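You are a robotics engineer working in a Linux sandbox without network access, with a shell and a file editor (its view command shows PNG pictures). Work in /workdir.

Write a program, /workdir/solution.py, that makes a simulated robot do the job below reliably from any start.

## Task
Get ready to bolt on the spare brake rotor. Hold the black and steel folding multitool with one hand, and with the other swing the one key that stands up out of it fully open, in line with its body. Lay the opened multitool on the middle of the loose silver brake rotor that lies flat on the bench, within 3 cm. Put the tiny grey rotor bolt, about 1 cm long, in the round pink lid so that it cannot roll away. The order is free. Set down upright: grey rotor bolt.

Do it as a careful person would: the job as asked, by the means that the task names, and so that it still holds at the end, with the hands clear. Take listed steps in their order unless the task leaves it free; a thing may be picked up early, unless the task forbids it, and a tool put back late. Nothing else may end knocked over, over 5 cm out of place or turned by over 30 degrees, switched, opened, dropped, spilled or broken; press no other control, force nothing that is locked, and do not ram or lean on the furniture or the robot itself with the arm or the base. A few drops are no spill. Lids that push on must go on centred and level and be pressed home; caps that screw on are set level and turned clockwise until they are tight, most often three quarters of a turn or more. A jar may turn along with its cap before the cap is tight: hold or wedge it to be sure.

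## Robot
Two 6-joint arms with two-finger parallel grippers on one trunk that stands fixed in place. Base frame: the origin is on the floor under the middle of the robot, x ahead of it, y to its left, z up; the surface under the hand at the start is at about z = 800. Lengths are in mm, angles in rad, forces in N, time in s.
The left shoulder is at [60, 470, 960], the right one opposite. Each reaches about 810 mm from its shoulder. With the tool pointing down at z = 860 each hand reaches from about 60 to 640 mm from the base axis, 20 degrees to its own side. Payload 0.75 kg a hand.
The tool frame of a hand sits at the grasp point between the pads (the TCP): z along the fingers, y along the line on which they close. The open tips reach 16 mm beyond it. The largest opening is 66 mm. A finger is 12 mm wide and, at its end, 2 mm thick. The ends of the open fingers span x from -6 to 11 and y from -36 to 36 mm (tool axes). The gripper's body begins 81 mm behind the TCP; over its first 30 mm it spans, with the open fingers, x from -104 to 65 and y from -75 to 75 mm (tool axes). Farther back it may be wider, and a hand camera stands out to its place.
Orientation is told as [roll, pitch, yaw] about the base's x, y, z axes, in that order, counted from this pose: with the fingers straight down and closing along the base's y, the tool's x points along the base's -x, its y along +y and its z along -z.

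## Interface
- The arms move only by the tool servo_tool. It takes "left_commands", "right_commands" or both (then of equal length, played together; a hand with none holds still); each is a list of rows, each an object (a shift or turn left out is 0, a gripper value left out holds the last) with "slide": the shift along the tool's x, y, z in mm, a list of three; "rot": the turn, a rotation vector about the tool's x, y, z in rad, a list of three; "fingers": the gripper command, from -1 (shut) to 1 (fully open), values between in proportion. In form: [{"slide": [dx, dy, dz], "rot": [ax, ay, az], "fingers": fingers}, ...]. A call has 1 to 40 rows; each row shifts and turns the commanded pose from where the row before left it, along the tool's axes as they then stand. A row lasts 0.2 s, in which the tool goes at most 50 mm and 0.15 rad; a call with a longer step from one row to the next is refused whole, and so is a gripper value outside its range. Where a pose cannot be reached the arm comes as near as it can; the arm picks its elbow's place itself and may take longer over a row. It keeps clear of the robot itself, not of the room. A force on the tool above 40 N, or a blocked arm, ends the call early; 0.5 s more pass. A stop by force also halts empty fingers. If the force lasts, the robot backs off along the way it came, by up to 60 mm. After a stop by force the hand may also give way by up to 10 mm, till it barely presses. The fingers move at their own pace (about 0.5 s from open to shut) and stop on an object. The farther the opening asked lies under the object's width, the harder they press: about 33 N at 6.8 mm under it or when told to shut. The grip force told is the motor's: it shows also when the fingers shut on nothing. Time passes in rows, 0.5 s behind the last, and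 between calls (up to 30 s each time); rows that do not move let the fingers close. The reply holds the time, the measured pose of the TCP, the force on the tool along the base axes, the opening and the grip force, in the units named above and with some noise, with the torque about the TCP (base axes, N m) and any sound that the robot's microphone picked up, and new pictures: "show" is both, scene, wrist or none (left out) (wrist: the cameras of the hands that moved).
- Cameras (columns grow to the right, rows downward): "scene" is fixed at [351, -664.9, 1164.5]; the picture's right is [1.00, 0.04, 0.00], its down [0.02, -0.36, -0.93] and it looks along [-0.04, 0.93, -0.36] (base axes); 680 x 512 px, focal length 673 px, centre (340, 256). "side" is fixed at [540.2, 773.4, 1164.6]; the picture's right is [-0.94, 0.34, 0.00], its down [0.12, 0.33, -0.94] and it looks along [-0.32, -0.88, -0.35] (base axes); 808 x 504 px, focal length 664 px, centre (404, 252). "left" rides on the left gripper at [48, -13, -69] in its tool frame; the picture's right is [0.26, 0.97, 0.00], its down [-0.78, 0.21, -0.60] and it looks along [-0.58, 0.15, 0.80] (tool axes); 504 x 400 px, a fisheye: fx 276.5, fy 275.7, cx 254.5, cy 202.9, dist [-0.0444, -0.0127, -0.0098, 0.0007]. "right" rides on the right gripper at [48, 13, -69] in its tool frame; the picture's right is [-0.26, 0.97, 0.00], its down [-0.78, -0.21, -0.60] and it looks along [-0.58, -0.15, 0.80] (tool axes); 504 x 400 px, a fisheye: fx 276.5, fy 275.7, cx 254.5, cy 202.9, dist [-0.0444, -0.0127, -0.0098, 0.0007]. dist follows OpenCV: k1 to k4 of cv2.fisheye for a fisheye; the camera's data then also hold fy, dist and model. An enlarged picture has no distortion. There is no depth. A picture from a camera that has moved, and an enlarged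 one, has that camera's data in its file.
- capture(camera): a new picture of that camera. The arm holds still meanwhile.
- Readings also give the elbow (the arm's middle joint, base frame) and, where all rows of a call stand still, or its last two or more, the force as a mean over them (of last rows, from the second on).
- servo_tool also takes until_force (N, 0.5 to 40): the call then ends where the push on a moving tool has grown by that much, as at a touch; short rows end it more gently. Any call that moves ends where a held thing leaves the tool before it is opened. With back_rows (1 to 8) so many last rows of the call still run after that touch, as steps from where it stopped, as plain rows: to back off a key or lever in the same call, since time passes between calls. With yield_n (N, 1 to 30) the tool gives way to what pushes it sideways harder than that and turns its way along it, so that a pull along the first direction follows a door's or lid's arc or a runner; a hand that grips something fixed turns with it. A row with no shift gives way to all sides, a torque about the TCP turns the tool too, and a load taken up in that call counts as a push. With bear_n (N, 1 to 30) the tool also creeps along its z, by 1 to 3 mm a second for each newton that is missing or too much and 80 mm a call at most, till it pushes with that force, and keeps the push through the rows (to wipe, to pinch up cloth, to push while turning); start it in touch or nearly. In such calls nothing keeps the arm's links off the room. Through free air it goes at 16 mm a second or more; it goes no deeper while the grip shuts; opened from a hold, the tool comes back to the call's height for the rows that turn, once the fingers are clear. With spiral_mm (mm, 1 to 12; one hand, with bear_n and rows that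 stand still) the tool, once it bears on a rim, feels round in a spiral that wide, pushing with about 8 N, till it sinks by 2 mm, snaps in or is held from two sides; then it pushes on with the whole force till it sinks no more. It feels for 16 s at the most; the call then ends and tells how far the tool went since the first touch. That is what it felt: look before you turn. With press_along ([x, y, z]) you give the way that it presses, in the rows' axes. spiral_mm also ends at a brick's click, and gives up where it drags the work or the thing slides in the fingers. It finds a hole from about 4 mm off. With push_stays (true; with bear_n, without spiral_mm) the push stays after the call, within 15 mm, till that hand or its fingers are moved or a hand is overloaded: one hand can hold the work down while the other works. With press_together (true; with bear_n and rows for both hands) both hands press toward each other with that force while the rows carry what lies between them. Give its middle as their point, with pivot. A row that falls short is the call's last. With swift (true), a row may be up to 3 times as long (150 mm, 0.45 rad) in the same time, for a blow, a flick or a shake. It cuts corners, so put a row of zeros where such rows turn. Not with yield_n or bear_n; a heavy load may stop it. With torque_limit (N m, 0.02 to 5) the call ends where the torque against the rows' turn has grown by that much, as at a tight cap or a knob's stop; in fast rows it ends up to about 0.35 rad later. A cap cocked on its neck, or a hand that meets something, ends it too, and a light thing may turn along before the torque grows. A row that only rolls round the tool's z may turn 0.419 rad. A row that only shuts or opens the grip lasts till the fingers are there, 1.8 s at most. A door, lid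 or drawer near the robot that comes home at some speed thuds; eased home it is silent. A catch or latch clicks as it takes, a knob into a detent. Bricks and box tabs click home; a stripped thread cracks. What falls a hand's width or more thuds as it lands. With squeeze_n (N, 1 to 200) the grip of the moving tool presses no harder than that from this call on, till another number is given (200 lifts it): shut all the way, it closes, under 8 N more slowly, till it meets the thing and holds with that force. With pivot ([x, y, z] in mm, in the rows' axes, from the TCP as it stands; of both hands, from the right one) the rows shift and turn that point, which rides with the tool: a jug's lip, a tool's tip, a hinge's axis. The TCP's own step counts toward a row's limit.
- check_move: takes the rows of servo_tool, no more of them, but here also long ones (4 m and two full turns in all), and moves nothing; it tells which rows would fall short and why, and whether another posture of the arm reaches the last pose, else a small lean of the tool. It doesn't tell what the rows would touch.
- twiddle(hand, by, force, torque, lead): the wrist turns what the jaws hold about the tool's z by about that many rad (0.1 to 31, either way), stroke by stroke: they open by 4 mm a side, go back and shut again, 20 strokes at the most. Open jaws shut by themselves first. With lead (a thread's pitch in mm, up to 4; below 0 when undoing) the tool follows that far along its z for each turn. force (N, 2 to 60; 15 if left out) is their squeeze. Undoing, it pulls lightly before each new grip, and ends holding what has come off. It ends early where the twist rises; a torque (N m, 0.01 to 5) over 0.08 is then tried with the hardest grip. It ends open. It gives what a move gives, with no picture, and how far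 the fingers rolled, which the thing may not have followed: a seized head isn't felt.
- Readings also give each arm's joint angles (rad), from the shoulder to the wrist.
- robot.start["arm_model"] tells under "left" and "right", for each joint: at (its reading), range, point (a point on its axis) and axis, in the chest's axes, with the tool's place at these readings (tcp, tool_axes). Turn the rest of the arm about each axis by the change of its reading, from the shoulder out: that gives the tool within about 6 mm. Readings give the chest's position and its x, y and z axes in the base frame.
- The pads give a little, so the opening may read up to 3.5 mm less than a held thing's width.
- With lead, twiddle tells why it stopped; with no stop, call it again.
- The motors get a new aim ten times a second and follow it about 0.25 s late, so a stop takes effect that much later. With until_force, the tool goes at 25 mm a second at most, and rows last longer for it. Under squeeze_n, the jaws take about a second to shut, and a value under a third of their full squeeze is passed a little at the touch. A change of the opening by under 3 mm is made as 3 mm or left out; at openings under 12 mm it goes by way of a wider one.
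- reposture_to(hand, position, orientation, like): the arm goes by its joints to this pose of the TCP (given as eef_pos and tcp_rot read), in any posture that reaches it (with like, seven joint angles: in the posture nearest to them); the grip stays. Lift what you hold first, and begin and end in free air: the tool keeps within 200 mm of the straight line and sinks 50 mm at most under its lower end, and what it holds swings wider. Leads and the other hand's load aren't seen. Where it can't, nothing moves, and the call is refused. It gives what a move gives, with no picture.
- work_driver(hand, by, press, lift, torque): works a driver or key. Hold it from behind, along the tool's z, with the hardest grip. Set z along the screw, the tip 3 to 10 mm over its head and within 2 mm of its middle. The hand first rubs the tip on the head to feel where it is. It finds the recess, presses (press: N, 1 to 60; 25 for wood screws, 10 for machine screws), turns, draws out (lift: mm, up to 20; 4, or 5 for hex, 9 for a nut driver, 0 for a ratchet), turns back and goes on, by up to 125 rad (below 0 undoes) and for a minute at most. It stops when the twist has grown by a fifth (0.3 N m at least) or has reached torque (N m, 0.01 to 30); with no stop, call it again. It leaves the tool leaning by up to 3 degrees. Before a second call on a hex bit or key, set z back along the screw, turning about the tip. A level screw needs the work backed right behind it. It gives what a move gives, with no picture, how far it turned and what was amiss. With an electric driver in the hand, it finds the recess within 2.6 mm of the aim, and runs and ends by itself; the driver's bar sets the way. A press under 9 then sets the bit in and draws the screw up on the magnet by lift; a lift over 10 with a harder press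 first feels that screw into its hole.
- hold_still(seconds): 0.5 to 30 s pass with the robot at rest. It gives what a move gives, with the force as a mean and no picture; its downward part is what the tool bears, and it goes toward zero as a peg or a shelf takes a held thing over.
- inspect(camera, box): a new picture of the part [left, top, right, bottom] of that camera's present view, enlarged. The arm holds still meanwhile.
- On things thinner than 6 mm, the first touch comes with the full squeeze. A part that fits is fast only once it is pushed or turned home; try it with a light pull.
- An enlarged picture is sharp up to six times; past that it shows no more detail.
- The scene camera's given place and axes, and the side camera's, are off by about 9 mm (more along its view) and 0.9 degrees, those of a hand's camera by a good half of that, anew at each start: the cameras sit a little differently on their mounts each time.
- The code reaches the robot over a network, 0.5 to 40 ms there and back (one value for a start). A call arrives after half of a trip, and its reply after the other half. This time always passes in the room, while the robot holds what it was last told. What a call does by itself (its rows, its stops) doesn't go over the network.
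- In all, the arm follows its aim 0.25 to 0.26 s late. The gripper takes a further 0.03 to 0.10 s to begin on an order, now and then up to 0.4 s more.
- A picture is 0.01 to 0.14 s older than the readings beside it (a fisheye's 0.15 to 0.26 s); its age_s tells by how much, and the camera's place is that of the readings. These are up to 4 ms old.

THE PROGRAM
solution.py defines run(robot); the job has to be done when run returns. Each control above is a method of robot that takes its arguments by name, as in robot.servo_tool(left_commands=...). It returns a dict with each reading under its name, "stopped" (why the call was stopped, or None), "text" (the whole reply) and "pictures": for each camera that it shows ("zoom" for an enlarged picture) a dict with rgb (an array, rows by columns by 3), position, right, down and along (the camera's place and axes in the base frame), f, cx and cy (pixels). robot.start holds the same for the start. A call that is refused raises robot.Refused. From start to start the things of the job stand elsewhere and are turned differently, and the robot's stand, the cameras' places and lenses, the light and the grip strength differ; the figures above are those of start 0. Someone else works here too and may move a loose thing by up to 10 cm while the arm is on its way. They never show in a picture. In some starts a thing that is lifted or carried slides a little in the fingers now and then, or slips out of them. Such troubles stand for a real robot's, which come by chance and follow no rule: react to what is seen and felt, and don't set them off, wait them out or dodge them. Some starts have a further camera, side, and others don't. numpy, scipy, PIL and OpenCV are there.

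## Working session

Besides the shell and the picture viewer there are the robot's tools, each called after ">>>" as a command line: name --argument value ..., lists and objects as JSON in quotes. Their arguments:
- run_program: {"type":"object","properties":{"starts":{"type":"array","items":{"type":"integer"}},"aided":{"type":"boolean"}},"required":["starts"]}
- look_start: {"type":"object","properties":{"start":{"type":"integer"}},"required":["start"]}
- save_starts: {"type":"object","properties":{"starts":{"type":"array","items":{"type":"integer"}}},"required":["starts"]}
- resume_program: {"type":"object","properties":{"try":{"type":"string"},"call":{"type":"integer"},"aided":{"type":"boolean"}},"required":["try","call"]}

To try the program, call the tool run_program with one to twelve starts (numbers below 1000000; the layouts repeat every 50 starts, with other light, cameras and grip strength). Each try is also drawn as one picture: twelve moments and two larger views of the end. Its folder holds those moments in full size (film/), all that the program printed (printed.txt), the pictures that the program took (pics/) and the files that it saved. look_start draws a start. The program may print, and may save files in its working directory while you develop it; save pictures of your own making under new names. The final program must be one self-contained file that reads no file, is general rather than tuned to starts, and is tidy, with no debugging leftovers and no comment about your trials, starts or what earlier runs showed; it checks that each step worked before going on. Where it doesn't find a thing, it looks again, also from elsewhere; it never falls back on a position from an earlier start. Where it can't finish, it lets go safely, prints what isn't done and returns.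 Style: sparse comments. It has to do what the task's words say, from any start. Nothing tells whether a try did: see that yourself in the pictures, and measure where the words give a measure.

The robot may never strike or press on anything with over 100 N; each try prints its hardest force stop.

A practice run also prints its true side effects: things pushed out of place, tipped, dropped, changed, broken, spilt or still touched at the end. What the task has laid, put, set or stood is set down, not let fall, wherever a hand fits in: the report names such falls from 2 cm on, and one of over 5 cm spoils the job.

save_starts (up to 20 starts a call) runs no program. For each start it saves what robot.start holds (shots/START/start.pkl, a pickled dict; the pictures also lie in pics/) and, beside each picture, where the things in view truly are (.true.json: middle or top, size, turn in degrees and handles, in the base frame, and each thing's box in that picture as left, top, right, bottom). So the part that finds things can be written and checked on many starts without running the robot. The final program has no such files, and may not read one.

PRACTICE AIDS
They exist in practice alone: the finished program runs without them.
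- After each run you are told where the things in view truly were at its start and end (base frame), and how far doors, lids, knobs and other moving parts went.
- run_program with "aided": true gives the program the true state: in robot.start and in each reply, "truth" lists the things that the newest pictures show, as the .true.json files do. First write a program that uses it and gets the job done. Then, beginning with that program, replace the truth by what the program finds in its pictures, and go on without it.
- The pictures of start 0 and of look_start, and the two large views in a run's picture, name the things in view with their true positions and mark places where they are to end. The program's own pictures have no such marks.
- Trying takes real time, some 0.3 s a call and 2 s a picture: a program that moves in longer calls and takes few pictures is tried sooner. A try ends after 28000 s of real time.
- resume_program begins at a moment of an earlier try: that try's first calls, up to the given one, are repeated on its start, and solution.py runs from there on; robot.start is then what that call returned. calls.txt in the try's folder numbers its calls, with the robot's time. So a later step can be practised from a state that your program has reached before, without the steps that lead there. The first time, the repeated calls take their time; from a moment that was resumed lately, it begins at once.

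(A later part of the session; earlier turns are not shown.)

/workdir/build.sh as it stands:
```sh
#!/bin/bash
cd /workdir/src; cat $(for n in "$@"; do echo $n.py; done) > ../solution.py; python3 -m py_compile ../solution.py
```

```bash
cd /workdir && sed -n 1,420p src/d_job.py
```

```text
# ---------------------------------------------------------------- finding things

class Bench:
    """Knows where the things were last seen, and looks for them."""

    def __init__(self, robot):
        self.known, self.leads, self.key_seen, self.troubles = {}, {}, False, 0
        self.survey(View(robot.start["pictures"]["scene"]))

    def survey(self, view):
        tiles = [on_bench([x, y]) for x in (300, 440, 580) for y in np.arange(-420, 430, 140)]
        tiles = [tile for tile in tiles if view.inside(view.project(tile), -60)]
        for thing in (LID, ROTOR, MULTITOOL, BOLT):
            rests = thing.rests[:1] if thing is BOLT else thing.rests
            found = [f for tile in tiles for f in search(view, thing.parts, rests, tile, 75, 1.7 * thing.cell, count=2)]
            poses = []
            for score, pose in sorted(found, key=lambda f: -f[0]):
                if score > 0.2 and all(apart(pose.p, other.p) > max(thing.radius, 50) for other in poses):
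                    poses.append(pose)
            if poses and thing is LID:
                pose, share = fit(view, LID.parts, poses[0], [50, 50, 30, .03, .03, .001], 16)
                if share > 0.5:
                    view.camera, poses[0] = levelled(pose) @ view.camera, levelled(pose) @ pose
            self.leads[thing] = [pose.p for pose in poses[1:5]]
            if poses:
                self.known[thing] = poses[0]

    def floor(self, thing, point):
        """What the thing lies on at that point, and the height of that."""
        for under, stuff in ((LID, LID_FLOOR), (ROTOR, WOOD)):
            if thing in (BOLT, MULTITOOL) and under in self.known:
                if apart(point, self.known[under].p) < under.radius - 4:
                    return stuff, BENCH + 2
        return WOOD, BENCH

    def spot(self, arm, thing, guess, radius, last=None):
        """The thing's pose, if the arm's camera now shows it within radius of guess. last: how it lay just before."""
        ground, height = self.floor(thing, guess)
        centre, hidden = np.append(guess[:2], height), arm.fingers() + self.load_parts(arm)
        wide = arm.look(centre, thing.radius + radius)
        cell = max(thing.cell, min(2 * thing.cell, 0.8 / wide.scale(centre)))
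        lifts = [0] if thing is BOLT else [0, -4, 4] if arm.aligned else [0, -7, 7, -14, 14]
        found = [(score, rest, lift) for lift in lifts for score, rest in
                 search(wide, thing.parts, thing.rests, centre + lift * UP, radius, cell, hidden, 4, ground)]
        if last and thing is BOLT:
            same = search(wide, thing.parts, [last.moved(-centre)], centre, min(radius, 12), cell, hidden, 1, ground)
            found += [(score + 0.3, rest, 0) for score, rest in same]
        for score, rest, lift in sorted(found, key=lambda f: -f[0])[:4]:
            if score < (0.25 if thing is BOLT else 0.15):
                break
            if thing is BOLT and radius > 50:  # too small in this picture to tell how it lies
                if self.spot(arm, thing, rest.p, 4):
                    return self.known[thing]
                continue
            view = arm.look(rest.p, thing.radius + 8) if radius > thing.radius / 2 else wide
            slack = view.scale(rest.p) * (cell + 0.05 * thing.radius + 0.5)
            pose, share = self.settle(view, thing, rest, slack, hidden, ground)
            if share > {BOLT: max(1.05 - score, 0.3), MULTITOOL: 0.45}.get(thing, 0.55):
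                self.known[thing] = self.laid(arm, thing, view.camera.inverse() @ pose, rest.moved(-lift * UP))
                return self.known[thing]

    def settle(self, view, thing, rest, slack, hidden, ground):
        """The best fit near rest. The multitool looks much the same from both ends; its keys tell which is which."""
        if thing is not MULTITOOL:
            return fit(view, thing.parts, rest, thing.freedom, slack, hidden, ground)
        fits = [fit(view, thing.parts, rest @ flat([0, aside, 0], yaw), thing.freedom, slack, hidden)
                for aside in (0, -4.5, 4.5) for yaw in (0, -0.07, 0.07)]
        fits.sort(key=lambda found: -found[1])
        ends = [fit(view, thing.parts, pose @ flat(0 * UP, end), thing.freedom, 6, hidden)
                for pose, _ in fits[:3] for end in (0, np.pi)]
        last = self.known.get(thing, rest)
        trust = 0.06 if self.key_seen and apart(last.p, rest.p) < 30 else 0
        return ends[np.argmax([share + 0.2 * key_angle(view, pose)[1] + trust * np.cos(pose.yaw - last.yaw)
                               for pose, share in ends])]

    def laid(self, arm, thing, seen, rest):
        """The pose that the camera sees, put along its ray onto the bench."""
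        if thing.wobble and not arm.load:
            arm.learn(seen, rest.p[2], thing.wobble)
        pose, eye = arm.camera @ seen, arm.camera.p
        yaw = bearing(pose.R[:, 2]) - rest.yaw if rest.tilt > 1 else pose.yaw - rest.yaw
        if unit(eye - pose.p)[2] > 0.3:  # a flatter ray tells the distance worse than the thing's size does
            pose.p = eye + (pose.p - eye) * (rest.p[2] - eye[2]) / (pose.p[2] - eye[2])
        return Pose(np.append(pose.p[:2], rest.p[2]), turn(yaw * UP) @ rest.R)

    def track(self, arm):
        """Where the arm's load is, if a close look shows it well. A long thing may have swung round the grip."""
        thing, pose = arm.load, arm.hand @ arm.held
        view = arm.look(pose.p, thing.radius + 8)
        swings = [0, 0.12, -0.12, 0.26, -0.26] if thing is MULTITOOL else [0]
        guesses = [arm.hand @ Pose(R=turn([0, swing, 0])) @ arm.held for swing in swings]
        slack, ground = 2.5 * view.scale(pose.p), self.floor(thing, pose.p)[0]
        seen, share = strongest(fit(view, thing.parts, guess, [2, 2, 2, .1, .1, .1], slack, arm.fingers(), ground)
                                for guess in guesses)
        if thing is BOLT:  # too small to tell its distance
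            seen.p = view.eye + unit(seen.p - view.eye) * norm(pose.p - view.eye)
        return seen if share > 0.45 else pose

    def load_parts(self, arm):
        if not arm.load:
            return []
        return [((arm.hand @ arm.held)(arm.load.corners), HIDDEN)]

    def view_point(self, arm, thing, point):
        """Where to look at it from; each trouble turns this another way."""
        return arm.facing(on_bench(point), 190, 0.15 if thing is BOLT else 0.5, 0.5 * np.sin(2 * self.troubles))

    def find(self, arm, thing):
        """Looks where the thing was last seen, then at its other likely places, then all over the bench."""
        last = [self.known[thing].p] if thing in self.known else []
        grid = [on_bench([x, y]) for y in np.arange(-360, 361, 144) for x in (330, 490, 640)]
        grid.sort(key=lambda point: apart(point, (last or [arm.shoulder])[0]))
        for guess in last + self.leads.pop(thing, []) + grid:
            view_point = self.view_point(arm, thing, guess)
            if arm.strain(view_point) < 1:
                arm.travel(view_point)
                pose = self.spot(arm, thing, guess, 35) or self.spot(arm, thing, guess, 115)
                if pose:
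                    return pose
        raise Trouble(f"the {thing.name} is not to be found")

    def follow_up(self, arm, thing, radius=12):
        pose = self.spot(arm, thing, self.known[thing].p, radius, self.known[thing])
        if not pose:
            raise Trouble(f"the {thing.name} is no longer where it was")
        return pose

    def key(self, arm):
        """How far the multitool's key is open, and how clearly the arm's camera now shows that."""
        body = self.spot(arm, MULTITOOL, self.known[MULTITOOL].p, 30)
        if not body:
            return 0.0, 0.0
        angle, clarity = key_angle(arm.look(body(HINGE / 2), 72), body)
        self.key_seen = clarity > 0.55
        return angle, clarity

    def align(self, arm):
        """Learns how the hand truly stands, from several views of a round thing."""
        thing = arm.landmark
        point = self.known[thing].p if thing in self.known else on_bench([400, arm.shoulder[1] / 2])
        arm.find_own_tips([arm.facing(point, 190, tilt, aside) for aside, tilt in ((0, 0.5), (-0.8, 0.1), (0.8, 0.1))])
        point = self.find(arm, thing).p
        for aside, tilt in ((-1.0, 0.6), (0, 0.75), (1.0, 0.6)):
            arm.travel(arm.facing(point, 165, tilt, aside))
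            point = self.follow_up(arm, thing, 35).p
        arm.aligned = True
        if arm.other.aligned:
            self.agree(arm, arm.other.landmark)

    def agree(self, arm, thing):
        """Makes this arm put things where the other one, which saw that thing last, puts them."""
        before = self.known[thing]
        shift = before.p - self.find(arm, thing).p
        if norm(shift) < 35:
            arm.errors[9:] += shift
            self.known.update({thing: before, arm.landmark: self.known[arm.landmark].moved(shift)})

    def gap(self, points, skip=(), solid=False):
        """The least distance of these points from the things on the bench and from the robot's own plate."""
        gaps = [np.maximum(points[:, 0] - 195, points[:, 2] - BENCH - 48)]
        for thing, pose in self.known.items():
            for middle, inner, outer, height in () if thing in skip else thing.bulk:
                away = apart(points, pose(middle))
                gaps.append(np.maximum(away - outer if solid else np.maximum(away - outer, inner - away),
                                       points[:, 2] - BENCH - height))
        return np.min(gaps)

    def crowding(self, hand, opening, skip=(), load=np.zeros((0, 3))):
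        """0 with 15 mm of room round the hand and the points of its load, 1 with 3 mm."""
        fingers = np.vstack([points for d in range(0, 73, 18) for points, _ in finger_parts(opening, d, d + 9, BLACK)])
        housing = hand(HOUSING)
        gap = min(self.gap(hand(fingers), skip), self.gap(np.vstack([housing, load]), skip, solid=True),
                  housing[:, 2].min() - BENCH - 4)
        return max(0, (15 - gap) / 12)

    def cost(self, arm, hand, *surroundings):
        """Under 1 for a pose that the arm holds well and that keeps the hand and its load clear."""
        return max(arm.strain(hand), self.crowding(hand, *surroundings))


# ---------------------------------------------------------------- the job

ROUNDS = 16
GIVE = 3.0  # of the pads
HOLD_TILT = rad(43)
CROSS, FORK = 40.0, 18.0  # the openings for the key's first and last stretch


def body_grip(body, along=-22.0, yaw=0.0, tilt=HOLD_TILT):
    return Pose(body([along, 0, -2.5]), hand_axes(body.yaw + yaw, tilt))


def key_cross(body, angle, gap=0.0):
    """The flat of one finger across the upright key, that far behind it."""
    axes = turn([0, rad(8), 0]) @ hand_axes(np.pi / 2, rad(48))
    behind = gap + 1 + 9 * abs(np.sin(angle - rad(92)))
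    return body @ Pose(HINGE + 41 * key_way(angle), axes) @ Pose([0, behind - CROSS / 2, 12])


def key_fork(body, angle, gap=0.0):
    """The end of one finger on the leaning key, square to its way and that far behind it."""
    lean, way = np.interp(angle, rad([100, 180]), rad([3, 16])), key_way(angle + np.pi / 2)
    axes = turn(rad(27) * way) @ turn([0, lean, 0]) @ hand_axes(np.pi / 2)
    return body @ Pose(HINGE + 39 * key_way(angle) - (2.2 + gap) * way, axes) @ Pose([-0.7, -FORK / 2, 0])


def bolt_grip(bolt, yaw, tilt, clearance=1.0):
    """The head between the fingers' ends, toward their lower corners, which stay that far over the floor."""
    lean = np.sin(tilt)
    height = BOLT_FOOT if bolt.tilt < 1 else BOLT_LYING
    depth = (height - clearance + 4 * lean ** 2 - PAD * abs(lean)) / np.cos(tilt)
    return Pose(bolt.p, hand_axes(yaw, tilt)) @ Pose([-4 * lean, 0, depth if clearance == 0 else min(depth, 4.5)])


class Job:
    def __init__(self, robot):
        self.left, self.right = Arm(robot, "left", ROTOR), Arm(robot, "right", LID)
        self.left.other, self.right.other = self.right, self.left
        self.bench = Bench(robot)
        self.faults = (Trouble, robot.Refused)
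        self.strokes, self.key_home = 0, False

    def use(self, arm):
        """Clears the bench for this arm."""
        arm.other.park()
        if not arm.aligned:
            self.bench.align(arm)
        return arm

    def close_in(self, arm, thing, grip_for, opening, stages):
        """Brings the open fingers near the thing, looking again at each stage."""
        arm.travel(arm.short_of(grip_for(self.bench.known[thing]), stages[0]), opening)
        pose = self.bench.follow_up(arm, thing, 30)
        for distance in stages[1:]:
            arm.go(arm.short_of(grip_for(pose), distance), 12, within=2.5)
            pose = self.bench.follow_up(arm, thing, 8)
        return pose

    def take(self, arm, thing, pose, least, most):
        held = arm.hand.inverse() @ pose
        arm.grip(*np.linspace(arm.width, most, 4)[1:], (least + most) / 2, least, 0, 0)
        if not least - GIVE < arm.width < most:
            raise Trouble(f"the fingers did not get the {thing.name}")
        if thing is MULTITOOL:  # its flat sides turn to the pads
            held = Pose(R=turn(np.cross(held.R[:, 1], [0, np.sign(held.R[1, 1]), 0]))) @ held
        arm.load, arm.held = thing, Pose(held.p * [1, 0, 1], held.R)

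    def check_hold(self, arm):
        """Sees how the load now sits in the fingers."""
        thing = arm.load
        if arm.width < 2:
            raise Trouble(f"the {thing.name} slipped out")
        pose = self.bench.track(arm)
        change = (arm.hand @ arm.held).inverse() @ pose
        if norm(change.p) > 3.5 or norm(turn_of(change.R)[:2 if thing is BOLT else 3]) > 2 * (thing.wobble or 0.09):
            arm.held = arm.hand.inverse() @ pose

    def carry(self, arm, goal):
        """Takes the load, low over the bench and round what stands there, to above the hand's goal."""
        def raised(hand):
            return hand.moved((BENCH + 21 - (hand @ arm.held)(arm.load.corners)[:, 2].min()) * UP)

        def route(aside, rise):
            bow = aside * np.cross(UP, end.p - start.p) / max(apart(end.p, start.p), 1) + rise * UP
            return [raised(hand).moved(np.sin(np.pi * (k + 1) / len(hands)) * bow) for k, hand in enumerate(hands)]

        def cost(aside, rise):
            poses = route(aside, rise)
            crowding = max(self.bench.crowding(hand, arm.width, [arm.load], (hand @ arm.held)(arm.load.corners[::9]))
                           for hand in poses)
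            return max(0.7, *map(arm.strain, poses)) + crowding + abs(aside) / 1000 + rise / 100

        start, end = raised(arm.hand), raised(goal)
        if norm(start.p - arm.hand.p) > 6:
            arm.go(start, 6, within=4)
        hands = arm.path(start, end, 20)
        bows = [(aside, rise) for aside in (0, 40, -40, 80, -80, 120, -120) for rise in (0, 10)]
        arm.follow(route(*min(bows, key=lambda bow: cost(*bow))))
        self.check_hold(arm)

    def put_down(self, arm, goal):
        arm.touch_down(goal)
        self.release(arm)

    def release(self, arm):
        if arm.load:
            self.bench.known[arm.load] = arm.hand @ arm.held
        arm.load = None
        arm.grip(*(arm.width + np.minimum([4, 8, 16, 16], 16 if arm.width < 25 else 10)))

    def recover(self):
        """Sets down whatever is held and gets both hands clear."""
        for arm in (self.right, self.left):
            for step in (self.lower_load, self.release, Arm.park, Arm.sync):
                try:
                    step(arm)
                except self.faults:
                    pass

    def lower_load(self, arm):
        if arm.load is MULTITOOL and arm.width < 30 and self.bench.troubles < 6:
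            self.key_home = False  # a fall may jolt the key back by less than a picture shows
        if arm.load and arm.width > 2:
            pose = arm.hand @ arm.held
            height = pose(arm.load.corners)[:, 2].min() - self.bench.floor(arm.load, pose.p)[1]
            if height > 2:
                arm.touch_down(arm.hand.moved(-height * UP))

    # ------------------------------------------------------------ the bolt

    def lid_spot(self, arm):
        """A place on the lid's floor, from its middle a little toward the arm."""
        lid = self.bench.known[LID].p
        return lid - np.clip(apart(lid, arm.shoulder) - 540, 22, 45) * heading(arm.azimuth(lid)) + 2 * UP

    def bolt_rest(self, arm, held):
        """The best hand pose that stands the bolt in the lid, as (cost, pose)."""
        point, axis = self.lid_spot(arm) + BOLT_FOOT * UP, held.R[:, 2]
        tilt = np.clip(np.arctan2(-axis[0], -axis[2]), rad(-37), rad(45))
        roll = turn([np.clip(np.arcsin(axis[1]), -0.25, 0.25), 0, 0])
        rests = []
        for aside in rad(np.arange(-150, 151, 15)):
            axes = hand_axes(arm.azimuth(point) + aside, tilt) @ roll.T
            hand = Pose(point - axes @ held.p, axes)
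            lean = (hand @ held).tilt / rad(10)
            if lean > 1.2:
                return lean, hand
            cost = max(self.bench.cost(arm, hand.moved(rise * UP), 26, [BOLT]) for rise in (0, 20))
            rests.append((max(cost, lean) + 0.15 * lean + 0.05 * abs(aside), hand))
        return cheapest(rests)

    def bolt_grips(self, arm, bolt, skews=(0,)):
        """Ways to take the bolt, as (cost, yaw, tilt), the easiest first."""
        if bolt.tilt < rad(40):
            yaws, tilts = arm.azimuth(bolt.p) + rad(np.arange(-90, 91, 15)), rad([25, 30, 35, 40, 45, 15, 5])
        else:
            yaws = [bearing(bolt.R[:, 2]) + end + rad(skew) for end in (0, np.pi) for skew in skews]
            tilts = rad([45, 38, 31, 20, 10, 0, -10, -20, -30, -36, 51])
        grips = []
        for yaw in yaws:
            for tilt in tilts:
                hand = bolt_grip(bolt, yaw, tilt)
                glancing = (tilt - rad(45)) / rad(6)
                cost = max(glancing, *(self.bench.cost(arm, arm.short_of(hand, d), 26, [BOLT]) for d in (0, 20, 50)))
                grips.append((cost + 0.1 * abs(wrap(yaw - arm.azimuth(bolt.p))), yaw, tilt))
        return sorted(grips, key=lambda grip: grip[0])

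    def standing_grip(self, arm, bolt, grips):
        """Of these grips, the best for standing the bolt up in the lid, with the cost of both steps."""
        return cheapest((max(cost, self.bolt_rest(arm, bolt_grip(bolt, yaw, tilt).inverse() @ bolt)[0]), yaw, tilt)
                        for cost, yaw, tilt in grips[:20])

    def stand_cost(self, arm, bolt):
        return self.standing_grip(arm, bolt, self.bolt_grips(arm, bolt))[0]

    def plan_bolt(self, arm, bolt):
        """The grip's yaw and tilt: one from which the bolt can be stood up, or else a steep one that can turn it.
        A lying bolt is taken askew only where the arm cannot take it square."""
        def steep(grips):
            return min(grips, key=lambda grip: max(grip[0], 0.7) + 0.4 * abs(grip[2] - 0.1))

        for skews in ((0,), (15, -15), (30, -30), (50, -50), (70, -70, 90)):
            grips = self.bolt_grips(arm, bolt, skews)
            for cost, yaw, tilt in (self.standing_grip(arm, bolt, grips), steep(grips)):
                if cost <= 1:
                    return yaw, tilt
        cost, yaw, tilt = steep(self.bolt_grips(arm, bolt, range(-75, 91, 15)))
        if cost > 1.6:
            raise Trouble("there is no way to take the bolt")
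        return yaw, tilt

    def bolt_step(self, act):
        arm, bench = self.use(self.right), self.bench
        lid = bench.find(arm, LID)
        bolt = bench.find(arm, BOLT)
        done = bolt.tilt < rad(25) and apart(bolt.p, lid.p) < 62
        if done or not act:
            return done
        if self.stand_cost(self.left, bolt) < min(self.stand_cost(arm, bolt) - 0.3, 0.9):
            arm = self.use(self.left)
            bench.find(arm, LID)
            bolt = bench.find(arm, BOLT)
        yaw, tilt = self.plan_bolt(arm, bolt)
        arm.travel(arm.short_of(bolt_grip(bolt, yaw, tilt), 90), 26)
        bolt = bench.follow_up(arm, BOLT, 20)
        yaw, tilt = self.plan_bolt(arm, bolt)
        bolt = self.close_in(arm, BOLT, lambda pose: bolt_grip(pose, yaw, tilt), 26, (50, 20))
        arm.feel_floor(bolt_grip(bolt, yaw, tilt, 0), bench.floor(BOLT, bolt.p)[1])
        bolt = bench.spot(arm, BOLT, bolt.p, 8, bolt) or bolt  # the hand's shadow may hide it by now
        arm.go(bolt_grip(bolt, yaw, tilt), 8, within=FINE)
        self.take(arm, BOLT, bolt, 5, 14)
        for _ in range(2):
            self.carry(arm, self.bolt_goal(arm, tilt))
            bench.follow_up(arm, LID, 110)
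        self.put_down(arm, self.bolt_goal(arm, tilt))

    def bolt_goal(self, arm, tilt):
        """Upright in the lid; failing that, lying there so that the next grip can stand it."""
        cost, hand = self.bolt_rest(arm, arm.held)
        if cost < 1.2:
            return hand
        point = self.lid_spot(arm) + BOLT_LYING * UP
        hands = [Pose(point, hand_axes(yaw, tilt)) @ Pose(-arm.held.p) for yaw in rad(np.arange(0, 360, 15))]
        then = np.minimum([self.stand_cost(arm, hand @ arm.held) for hand in hands], 1.5)
        now = [max(self.bench.cost(arm, hand, 26, [BOLT]), 0.8) for hand in hands]
        return hands[np.argmin(10 * np.array(now) + 2 * then + np.roll(then, 1) + np.roll(then, -1))]

    # ------------------------------------------------------------ the multitool

    def work_cost(self, body):
        """How well both hands can work on a multitool that lies there."""
        outline = body(np.vstack([block(np.linspace(-38, 38, 7), (-21, 21), (-7,)),
                                  block((50, 62, 74, 86), (2, 14), (-7,))]))
        cost = self.bench.cost(self.left, body_grip(body), 56, [MULTITOOL], outline)
        for push, angle in ((key_cross, 70), (key_cross, 125), (key_fork, 125), (key_fork, 180)) if cost < 1.5 else ():
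            cost = max(cost, self.bench.cost(self.right, push(body, rad(angle)), FORK, [MULTITOOL]))
        return cost
```

```bash
cd /workdir && sed -n 420,604p src/d_job.py
```

```text
    def work_places(self):
        """The best places for the two-handed work, as (cost, pose)."""
        places = [flat([x, y, BENCH + 7], -np.pi / 2) for x in range(300, 561, 10) for y in range(-100, 141, 15)]
        return sorted(((self.work_cost(place), place) for place in places), key=lambda rated: rated[0])[:50]

    def plan_shift(self, body, places):
        """The arm, grip and place that bring the body to one of these places, turned as near to it as they can."""
        grips = [(arm, along, end, aside, tilt)
                 for arm in (self.left, self.right) for end, along in ((0, -12), (np.pi, 4))
                 for aside in rad([0, 10, -10, 20, -20, 28, -28]) for tilt in rad([40, 47, 25, 5])]
        costs = [self.bench.cost(arm, body_grip(body, along, end + aside, tilt), 58, [MULTITOOL]) + abs(aside)
                 for arm, along, end, aside, tilt in grips]
        if min(costs) > 1.7:
            raise Trouble("the multitool is out of reach")
        plans = []
        for k in np.argsort(costs)[:10]:
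            arm, along, end, aside, tilt = grips[k]
            for work, goal in places:
                twist = wrap(body.yaw - goal.yaw)
                for short in np.linspace(0, twist, 4, endpoint=False) if abs(twist) > 0.5 else [0]:
                    place = flat(goal.p, goal.yaw + short)
                    there = self.bench.cost(arm, body_grip(place, along, end, tilt), 50, [MULTITOOL])
                    rating = sum(max(cost, 0.25) ** 2 for cost in (costs[k], there, work)) + 0.4 * abs(short)
                    plans.append((rating + apart(place.p, body.p) / 2000, arm, (along, end + aside, tilt), place))
        return cheapest(plans)[1:]

    def take_body(self, arm, *grip):
        body = self.close_in(arm, MULTITOOL, lambda pose: body_grip(pose, *grip), 58, (110, 45, 15))
        arm.go(body_grip(body, *grip), 8, within=FINE)
        self.take(arm, MULTITOOL, body, 34, 50)

    def shift(self, body, places):
        """Moves the multitool to where both hands reach it."""
        arm, grip, place = self.plan_shift(body, places)
        self.take_body(self.use(arm), *grip)
        self.carry(arm, place @ arm.held.inverse())
        self.put_down(arm, self.level_goal(arm, place))

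    def level_goal(self, arm, place):
        """The hand's pose that lays the body at place, leaning no more than the housing allows."""
        hand = place @ arm.held.inverse()
        if hand(HOUSING)[:, 2].min() < BENCH + 12:
            hand = flat(place.p, place.yaw - (arm.hand @ arm.held).yaw) @ Pose(R=arm.hand.R) @ Pose(-arm.held.p)
        return hand.moved(max(0, place.p[2] - 7 - (hand @ arm.held)(MULTITOOL.corners)[:, 2].min()) * UP)

    def fully_open(self, angle):
        """Pushed to its stop and seen in line; a little less will do for a key that many strokes got no farther."""
        return self.key_home and angle > rad(max(178.4 - 0.5 * self.strokes, 174))

    def see_key(self, arm):
        """The key's angle, seen from its side, and from elsewhere too if it does not show well."""
        body, readings = self.bench.known[MULTITOOL], []
        views = [backed(Pose(body(HINGE), hand_axes(yaw, tilt)), 110) for tilt in (0.55, 0.75, 0.35)
                 for yaw in arm.azimuth(body.p) + rad([0, 15, -15, 30, -30, 45, -45])]
        views.sort(key=lambda hand: 2 * max(arm.strain(hand), 0.5)
                   - abs(unit((hand @ arm.mount).p - body(HINGE)) @ body.R[:, 1]))
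        for _ in range(3):
            arm.travel(views[0])
            readings.append(self.bench.key(arm))
            angle, clarity = strongest(readings)
            views = [hand for hand in views if norm(hand.p - views[0].p) > 35 and arm.strain(hand) < 1]
            if clarity > (0.65 if angle < rad(100) else 0.8) or not views:
                break
        if clarity < 0.55:
            raise Trouble("the key is not to be seen")
        return angle

    def stroke(self, body, push, angle, end, step):
        """Drives the key along its arc, as hard as its hinge asks, and follows the body where its holder yields."""
        arm, holder = self.right, self.left
        force = np.array([5.0, 0, 0])
        for _ in range(20):
            last, angle, before = angle, min(angle + step, end), holder.hand.p
            frame = body.R @ np.transpose([key_way(angle + np.pi / 2), key_way(angle), [0, 1, 0]])
            arm.follow([push(body, a) for a in np.linspace(last, angle, 4)[1:]], push=frame @ force)
            body = body.moved(holder.hand.p - before)
            behind = (push(body, angle).p - arm.hand.p) @ frame
            force = np.clip(force + 0.5 * behind, [0, -6, -6], [30, 6, 6])
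            if last == end or (angle == end and behind[0] < 2) or norm(behind[1:]) > 14:
                break
            if behind[0] > 8 and angle < end:
                angle -= step / 2
        arm.relax()
        self.bench.known[MULTITOOL] = body
        self.strokes += 1

    def swing_key(self):
        arm, holder, bench = self.right, self.left, self.bench
        for _ in range(7):
            arm.travel(key_cross(bench.known[MULTITOOL], rad(90)) @ Pose([25, 0, -70]), CROSS)
            angle, clarity = bench.key(arm)
            if clarity < 0.4:
                raise Trouble("the key is not to be seen")
            if self.fully_open(angle):
                break
            holder.follow([holder.hand] * 3, push=-14 * UP)
            if angle < rad(112):
                body = bench.follow_up(arm, MULTITOOL, 12)
                arm.go(backed(key_cross(body, angle, 6), 30), 12, within=4)
                arm.go(key_cross(body, angle, 6), 10, within=4)
                self.stroke(body, key_cross, angle, rad(130), rad(12))
            else:
                angle = min(angle, rad(173))
                body = self.close_in(arm, MULTITOOL, lambda pose: key_fork(pose, angle, 4), FORK, (50, 12))
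                arm.go(key_fork(body, angle, 2), 8, within=(1.3, 2, 2))
                self.stroke(body, key_fork, angle, rad(186), rad(9))
                self.key_home = True
            arm.go(backed(arm.hand, 25), 10, within=12)
            holder.relax()
        else:
            raise Trouble("the key does not open")
        arm.park()
        self.check_hold(holder)

    def rotor_place(self, arm):
        def cost(place):
            key_end = place(HINGE + [[KEY_LENGTH, 0, -2]])
            there = self.bench.cost(arm, place @ arm.held.inverse(), 58, [MULTITOOL, ROTOR], key_end)
            return max(0.3, there) + 0.1 * abs(wrap(place.yaw - (arm.hand @ arm.held).yaw))

        rotor = self.bench.known[ROTOR].p
        yaws = arm.azimuth(rotor) + rad(np.arange(-90, 91, 10))
        return min((flat(rotor + 9 * UP, yaw) @ Pose([-6, 0, 0]) for yaw in yaws), key=cost)

    def multitool_step(self, act):
        bench, left = self.bench, self.left
        near_left = MULTITOOL in bench.known and bench.known[MULTITOOL].p[1] > -20
        arm = self.use(left if near_left else self.right)
        bench.find(arm, MULTITOOL)
        opened = self.fully_open(self.see_key(arm) + rad(1))
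        body = bench.known[MULTITOOL]
        if opened and ROTOR in bench.known and apart(body.p, bench.known[ROTOR].p) < 60:
            rotor = bench.spot(arm, ROTOR, bench.known[ROTOR].p, 35)
            if rotor and apart(body.p, rotor.p) < 20:
                return True
        if not act:
            return False
        places = self.work_places()
        cost = bench.cost(left, body_grip(body), 58, [MULTITOOL, ROTOR]) if opened else self.work_cost(body)
        if cost > np.clip(places[0][0] + 0.4, 0.8, 1.1):
            return self.shift(body, places)
        self.use(self.right)
        bench.find(self.use(left), ROTOR)
        self.take_body(left)
        if not opened:
            self.swing_key()
        for _ in range(2):
            self.carry(left, self.rotor_place(left) @ left.held.inverse())
            bench.spot(left, ROTOR, bench.known[ROTOR].p, 110)
        self.put_down(left, self.level_goal(left, self.rotor_place(left)))

    # ------------------------------------------------------------ all together

    def persist(self, step):
        """Repeats the step till it sees its goal met, and tells whether it had to act."""
        trouble = Trouble("it did not come out as it should")
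        for count in range(ROUNDS + 1):
            try:
                if step(act=count < ROUNDS):
                    return count > 0
            except self.faults as error:
                trouble = error
                self.bench.troubles += 1
                self.recover()
        raise trouble

    def run(self):
        """Work on one goal may undo the other, so that one is looked at again."""
        steps = {"the bolt upright in the lid": self.bolt_step,
                 "the opened multitool on the rotor": self.multitool_step}
        undone = {}
        for count, goal in enumerate(list(steps) * 3):
            try:
                if goal not in undone and not self.persist(steps[goal]) and count:
                    break
            except self.faults as trouble:
                undone[goal] = trouble
        self.recover()
        for goal, trouble in undone.items():
            print(f"Not done: {goal}, because {trouble}.")


def run(robot):
    Job(robot).run()
```

```bash
cd /workdir && ls runs/044_start240 && cat runs/044_start240/printed.txt && sed -n 140,260p runs/044_start240/calls.txt | cut -c1-160
```

```text
calls.txt
film
film.png
pics
printed.txt
solution.py
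Not done: the opened multitool on the rotor, because the left arm stopped in row 3 (left hand): the force on the tool passed its limit at 40 N (the readings are from after the stop); the commanded pose is now the measured one.
140 219.7 s inspect
141 220.0 s inspect
142 220.6 s inspect
143 222.1 s servo_tool
144 222.1 s inspect
145 225.2 s servo_tool
146 227.6 s servo_tool
147 229.1 s servo_tool
148 230.6 s servo_tool
149 232.1 s servo_tool
150 233.6 s servo_tool
151 235.1 s servo_tool
152 236.2 s servo_tool
153 238.2 s servo_tool
154 239.3 s servo_tool
155 241.2 s servo_tool
156 242.7 s servo_tool
157 244.4 s servo_tool
158 244.4 s inspect
159 244.7 s inspect
160 245.2 s inspect
161 245.7 s inspect
162 248.2 s servo_tool
163 249.8 s servo_tool
164 254.8 s servo_tool
165 255.5 s reposture_to
166 256.8 s servo_tool
167 259.2 s servo_tool
168 264.6 s servo_tool
169 265.3 s reposture_to
170 270.7 s servo_tool
171 270.7 s inspect
172 271.0 s inspect
173 273.8 s servo_tool
174 275.1 s servo_tool
175 275.1 s inspect
176 275.4 s inspect
177 276.0 s inspect
178 282.0 s servo_tool
179 282.0 s inspect
180 282.3 s inspect
181 283.9 s servo_tool
182 285.2 s servo_tool
183 285.9 s reposture_to
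184 287.5 s servo_tool
185 293.0 s servo_tool
186 294.1 s servo_tool
187 295.2 s servo_tool
188 296.0 s reposture_to
189 301.1 s servo_tool
190 302.2 s servo_tool
191 302.2 s inspect
192 302.6 s inspect
193 307.9 s servo_tool
194 309.2 s servo_tool
195 309.2 s inspect
196 309.5 s inspect
197 310.1 s inspect
198 316.1 s servo_tool
199 316.1 s inspect
200 316.4 s inspect
201 319.9 s servo_tool
202 321.0 s servo_tool
203 321.0 s inspect
204 323.9 s servo_tool
205 325.0 s servo_tool
206 326.1 s servo_tool
207 327.2 s servo_tool
208 328.4 s servo_tool
209 329.5 s servo_tool
210 330.6 s servo_tool
211 331.8 s servo_tool
212 332.9 s servo_tool
213 334.0 s servo_tool
214 335.3 s servo_tool
215 336.4 s servo_tool
216 337.5 s servo_tool
217 337.5 s capture
218 340.4 s servo_tool
219 341.5 s servo_tool
220 342.6 s servo_tool
221 343.7 s servo_tool
222 344.8 s servo_tool
223 346.1 s servo_tool
224 347.2 s servo_tool
225 348.6 s servo_tool
226 349.7 s servo_tool
227 351.1 s servo_tool
228 352.4 s servo_tool
229 353.1 s reposture_to
230 354.6 s servo_tool
231 356.6 s servo_tool
232 362.2 s servo_tool
233 362.9 s reposture_to
234 368.1 s servo_tool
235 369.2 s servo_tool
236 369.2 s inspect
237 369.5 s inspect
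238 374.1 s servo_tool
239 375.2 s servo_tool
240 376.5 s servo_tool
241 377.6 s servo_tool
242 377.6 s inspect
243 377.9 s inspect
244 378.5 s inspect
245 384.7 s servo_tool
246 385.3 s servo_tool
247 386.6 s servo_tool
248 387.3 s reposture_to
249 388.8 s servo_tool
250 389.8 s servo_tool
251 390.6 s reposture_to
252 391.8 s servo_tool
253 393.1 s servo_tool
254 393.8 s reposture_to
255 395.1 s servo_tool
256 400.4 s servo_tool
257 401.2 s reposture_to
258 406.3 s servo_tool
259 407.4 s servo_tool
260 407.4 s inspect
```

```bash
cd /workdir && ls runs/044_start240/pics | sed -n 1,400p | grep png | tr '\n' ' ' | cut -c1-3000; cat mont.py | head -30
```

```text
000_left.png 000_right.png 000_scene.png 000_side.png 006_right.png 008_right.png 011_right.png 013_right.png 016_right.png 018_right.png 021_zoom.png 022_zoom.png 026_zoom.png 027_zoom.png 032_zoom.png 033_zoom.png 035_zoom.png 036_zoom.png 047_zoom.png 048_zoom.png 055_zoom.png 056_right.png 057_right.png 059_zoom.png 060_right.png 061_right.png 076_right.png 078_zoom.png 079_zoom.png 083_left.png 085_zoom.png 088_left.png 090_left.png 093_left.png 095_left.png 098_zoom.png 099_zoom.png 102_zoom.png 103_zoom.png 104_zoom.png 108_zoom.png 109_zoom.png 111_zoom.png 114_left.png 126_left.png 139_zoom.png 140_zoom.png 144_zoom.png 145_zoom.png 146_zoom.png 149_zoom.png 153_zoom.png 154_zoom.png 156_zoom.png 158_zoom.png 165_zoom.png 166_zoom.png 167_zoom.png 170_zoom.png 185_zoom.png 186_zoom.png 187_zoom.png 188_zoom.png 200_zoom.png 201_zoom.png 204_zoom.png 205_zoom.png 206_zoom.png 209_zoom.png 210_zoom.png 222_zoom.png 223_zoom.png 226_zoom.png 227_zoom.png 228_zoom.png 230_zoom.png 231_zoom.png 235_zoom.png 250_left.png 270_zoom.png 271_zoom.png 277_zoom.png 278_zoom.png 279_zoom.png 296_zoom.png 297_zoom.png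 302_zoom.png 303_zoom.png 304_zoom.png 308_zoom.png 309_zoom.png 311_zoom.png 317_left.png 346_zoom.png 347_zoom.png 350_zoom.png 351_zoom.png 352_zoom.png 354_zoom.png 355_zoom.png 357_zoom.png 373_zoom.png 374_zoom.png 377_zoom.png 378_zoom.png 379_zoom.png 382_zoom.png 383_zoom.png 385_zoom.png 401_zoom.png 402_zoom.png 405_zoom.png 406_zoom.png 407_zoom.png 409_zoom.png 410_zoom.png 416_zoom.png 420_left.png 442_zoom.png 443_zoom.png 446_zoom.png 447_zoom.png 448_zoom.png 451_zoom.png 452_zoom.png 454_zoom.png 468_left.png 496_zoom.png 497_zoom.png 500_zoom.png 501_zoom.png 502_zoom.png 505_zoom.png 506_zoom.png 508_zoom.png 522_left.png 551_right.png 553_zoom.png 554_zoom.png 
import sys,cv2,numpy as np
def mont(files,out,cols,scale=1.0,labels=None):
    ims=[cv2.imread(f) if isinstance(f,str) else f for f in files]
    h=max(i.shape[0] for i in ims);w=max(i.shape[1] for i in ims)
    rows=(len(ims)+cols-1)//cols
    M=np.zeros((rows*h,cols*w,3),np.uint8)
    for k,i in enumerate(ims):
        i=i.copy()
        if labels: cv2.putText(i,str(labels[k]),(5,22),0,0.7,(0,255,255),2)
        M[k//cols*h:k//cols*h+i.shape[0],k%cols*w:k%cols*w+i.shape[1]]=i
    if scale!=1: M=cv2.resize(M,None,fx=scale,fy=scale,interpolation=cv2.INTER_AREA)
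    cv2.imwrite(out,M)
if __name__=='__main__':
    mont(sys.argv[4:],sys.argv[1],int(sys.argv[2]),float(sys.argv[3]),[f.split('/')[-1][:-4] for f in sys.argv[4:]])
```

```bash
cd /workdir && ./build.sh a_geom b_view c_arm d_job z_spy && echo built
```

```text
built
```

```bash
cd /workdir/runs/044_start240/pics && python3 /workdir/mont.py /workdir/v/a.png 4 0.5 165_zoom.png 167_zoom.png 170_zoom.png 185_zoom.png 186_zoom.png 187_zoom.png 188_zoom.png 200_zoom.png 204_zoom.png 206_zoom.png 209_zoom.png 210_zoom.png 222_zoom.png 228_zoom.png 230_zoom.png 250_left.png
```

```text
(no output)
```

View /workdir/v/a.png

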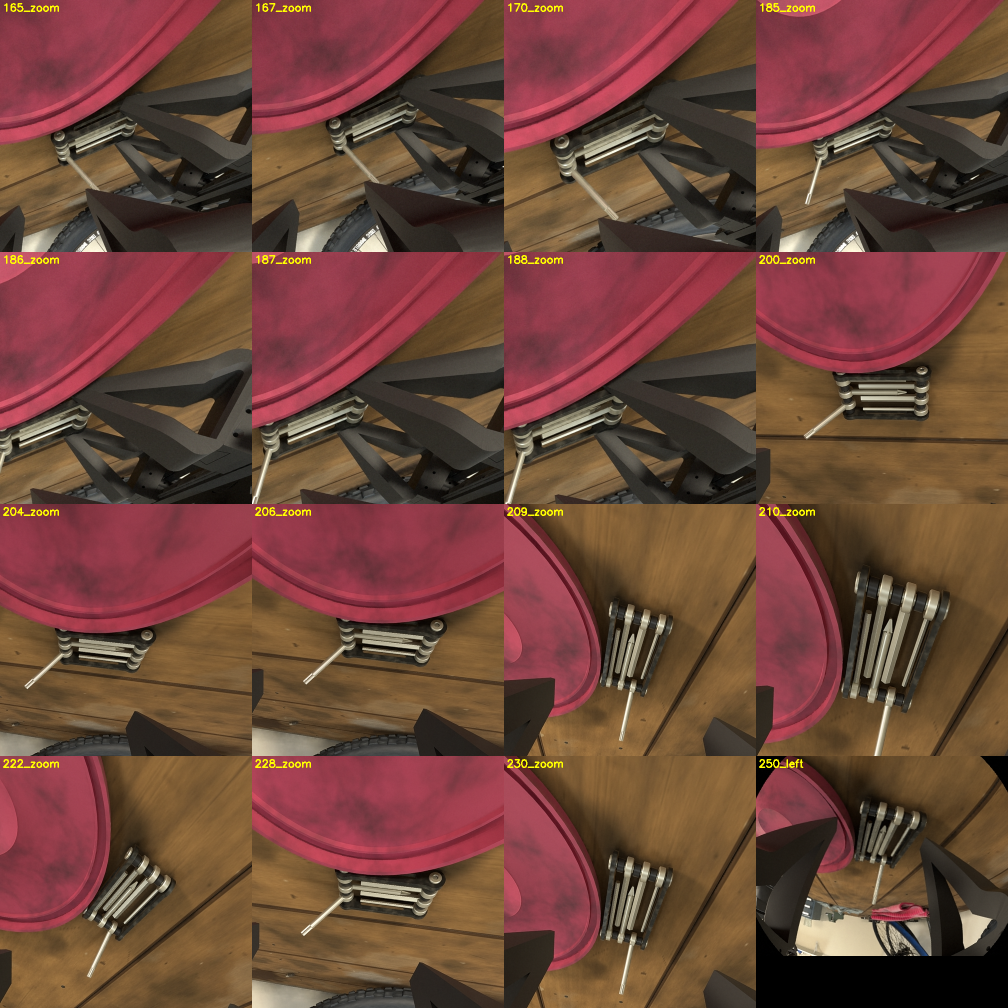

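>>> run_program --starts '[240,219]' --aided true

```text
start 240: the program ran to its end; ended at 344 s after 223 calls; force stops 0; side effects: none; picture: runs/045_start240/film.png
truly, at the start (base frame, mm): folding multitool middle [572.0, 18.0, 807.0], turned -90.0 degrees; star key middle [580.0, -8.0, 821.0], turned to 70.0 degrees (shut 0.0, open 180.0); slotted brake rotor middle [407.0, 257.0, 801.0], turned 130.0 degrees; spare bolt middle [597.0, -89.0, 805.0], turned 166.0 degrees; pink lid top [405.0, -30.0, 802.0], turned 7.0 degrees; pink tub lid middle [405.0, -30.0, 806.0], turned 7.0 degrees; four millimetre key middle [564.0, 33.0, 807.0], turned to -0.0 degrees (shut 0.0, open 180.0); five millimetre key middle [575.0, 30.0, 807.0], turned to -0.0 degrees (shut 0.0, open 180.0); three millimetre key middle [558.0, -1.0, 807.0], turned to -0.0 degrees (shut 0.0, open 180.0); thinnest hex key middle [586.0, 39.0, 807.0], turned to -0.0 degrees (shut 0.0, open 180.0); cross-head key middle [569.0, 0.0, 807.0], turned to -0.0 degrees (shut 0.0, open 180.0)
truly, at the end (base frame, mm): folding multitool middle [409.0, 265.0, 809.0], turned -89.0 degrees; star key middle [417.0, 219.0, 809.0], turned to 180.0 degrees (shut 0.0, open 180.0); slotted brake rotor middle [407.0, 257.0, 801.0], turned 130.0 degrees; spare bolt middle [390.0, -47.0, 807.0], turned 107.0 degrees; pink lid top [405.0, -30.0, 802.0], turned 7.0 degrees; four millimetre key middle [400.0, 280.0, 809.0], turned to -0.0 degrees (shut 0.0, open 180.0); five millimetre key middle [411.0, 277.0, 809.0], turned to -0.0 degrees (shut 0.0, open 180.0); thinnest hex key middle [422.0, 287.0, 809.0], turned to -0.0 degrees (shut 0.0, open 180.0); three millimetre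 key middle [395.0, 245.0, 809.0], turned to -0.0 degrees (shut 0.0, open 180.0); cross-head key middle [406.0, 247.0, 809.0], turned to -0.0 degrees (shut 0.0, open 180.0); pink rag middle [674.0, -424.0, 816.0], its own corners [[675.0, -274.0, 803.0], [653.0, -524.0, 803.0], [655.0, -567.0, 806.0], [787.0, -359.0, 808.0]], 38% lying open; pink tub lid middle [405.0, -30.0, 806.0], turned 7.0 degrees; green star driver middle [430.0, 829.0, 806.0], turned -90.0 degrees
truly, parts that move: star key turns from 0 (shut) to 180 (open) degrees: 70 at the start, 70 to 180 on the way, 180 at the end; four millimetre key turns from 0 (shut) to 180 (open) degrees: -0 at the start, -0 to -0 on the way, -0 at the end; five millimetre key turns from 0 (shut) to 180 (open) degrees: -0 at the start, -0 to -0 on the way, -0 at the end; three millimetre key turns from 0 (shut) to 180 (open) degrees: -0 at the start, -0 to -0 on the way, -0 at the end; thinnest hex key turns from 0 (shut) to 180 (open) degrees: -0 at the start, -0 to -0 on the way, -0 at the end; cross-head key turns from 0 (shut) to 180 (open) degrees: -0 at the start, -0 to -0 on the way, -0 at the end; pliers handle turns from 0 (shut) to 32 (open) degrees: 0 at the start, 0 to 0 on the way, 0 at the end

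start 219: the program ran to its end; ended at 333 s after 221 calls; force stops 0; side effects: none; picture: runs/045_start219/film.png
truly, at the start (base frame, mm): folding multitool middle [490.0, 63.0, 807.0], turned -90.0 degrees; star key middle [498.0, 37.0, 821.0], turned to 70.0 degrees (shut 0.0, open 180.0); slotted brake rotor middle [361.0, 245.0, 801.0], turned 34.0 degrees; spare bolt middle [529.0, -224.0, 805.0], turned 37.0 degrees; pink lid top [340.0, -206.0, 802.0], turned -53.0 degrees; four millimetre key middle [482.0, 78.0, 807.0], turned to -0.0 degrees (shut 0.0, open 180.0); five millimetre key middle [493.0, 76.0, 807.0], turned to -0.0 degrees (shut 0.0, open 180.0); thinnest hex key middle [504.0, 85.0, 807.0], turned to -0.0 degrees (shut 0.0, open 180.0); three millimetre key middle [477.0, 44.0, 807.0], turned to -0.0 degrees (shut 0.0, open 180.0); cross-head key middle [487.0, 45.0, 807.0], turned to -0.0 degrees (shut 0.0, open 180.0); pink tub lid middle [340.0, -206.0, 806.0], turned -53.0 degrees
truly, at the end (base frame, mm): folding multitool middle [362.0, 252.0, 809.0], turned -96.0 degrees; star key middle [366.0, 206.0, 809.0], turned to 180.0 degrees (shut 0.0, open 180.0); slotted brake rotor middle [360.0, 245.0, 801.0], turned 35.0 degrees; spare bolt middle [324.0, -221.0, 807.0], turned 8.0 degrees; pink lid top [340.0, -206.0, 802.0], turned -53.0 degrees; four millimetre key middle [356.0, 268.0, 809.0], turned to -0.0 degrees (shut 0.0, open 180.0); five millimetre key middle [366.0, 264.0, 809.0], turned to -0.0 degrees (shut 0.0, open 180.0); thinnest hex key middle [378.0, 272.0, 809.0], turned to -0.0 degrees (shut 0.0, open 180.0); three millimetre key middle [347.0, 234.0, 809.0], turned to -0.0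 degrees (shut 0.0, open 180.0); cross-head key middle [358.0, 235.0, 809.0], turned to -0.0 degrees (shut 0.0, open 180.0); pink tub lid middle [340.0, -206.0, 806.0], turned -53.0 degrees; pink rag middle [624.0, -424.0, 816.0], its own corners [[625.0, -274.0, 803.0], [603.0, -524.0, 803.0], [605.0, -567.0, 806.0], [737.0, -359.0, 808.0]], 38% lying open; green star driver middle [380.0, 829.0, 806.0], turned -90.0 degrees; grey shop towel middle [379.0, -800.0, 806.0], its own corners [[238.0, -649.0, 805.0], [252.0, -946.0, 803.0], [507.0, -951.0, 807.0], [518.0, -653.0, 803.0]], 89% lying open
truly, parts that move: star key turns from 0 (shut) to 180 (open) degrees: 70 at the start, 70 to 180 on the way, 180 at the end; four millimetre key turns from 0 (shut) to 180 (open) degrees: -0 at the start, -0 to -0 on the way, -0 at the end; five millimetre key turns from 0 (shut) to 180 (open) degrees: -0 at the start, -0 to -0 on the way, -0 at the end; thinnest hex key turns from 0 (shut) to 180 (open) degrees: -0 at the start, -0 to -0 on the way, -0 at the end; three millimetre key turns from 0 (shut) to 180 (open) degrees: -0 at the start, -0 to -0 on the way, -0 at the end; cross-head key turns from 0 (shut) to 180 (open) degrees: -0 at the start, -0 to -0 on the way, -0 at the end
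```

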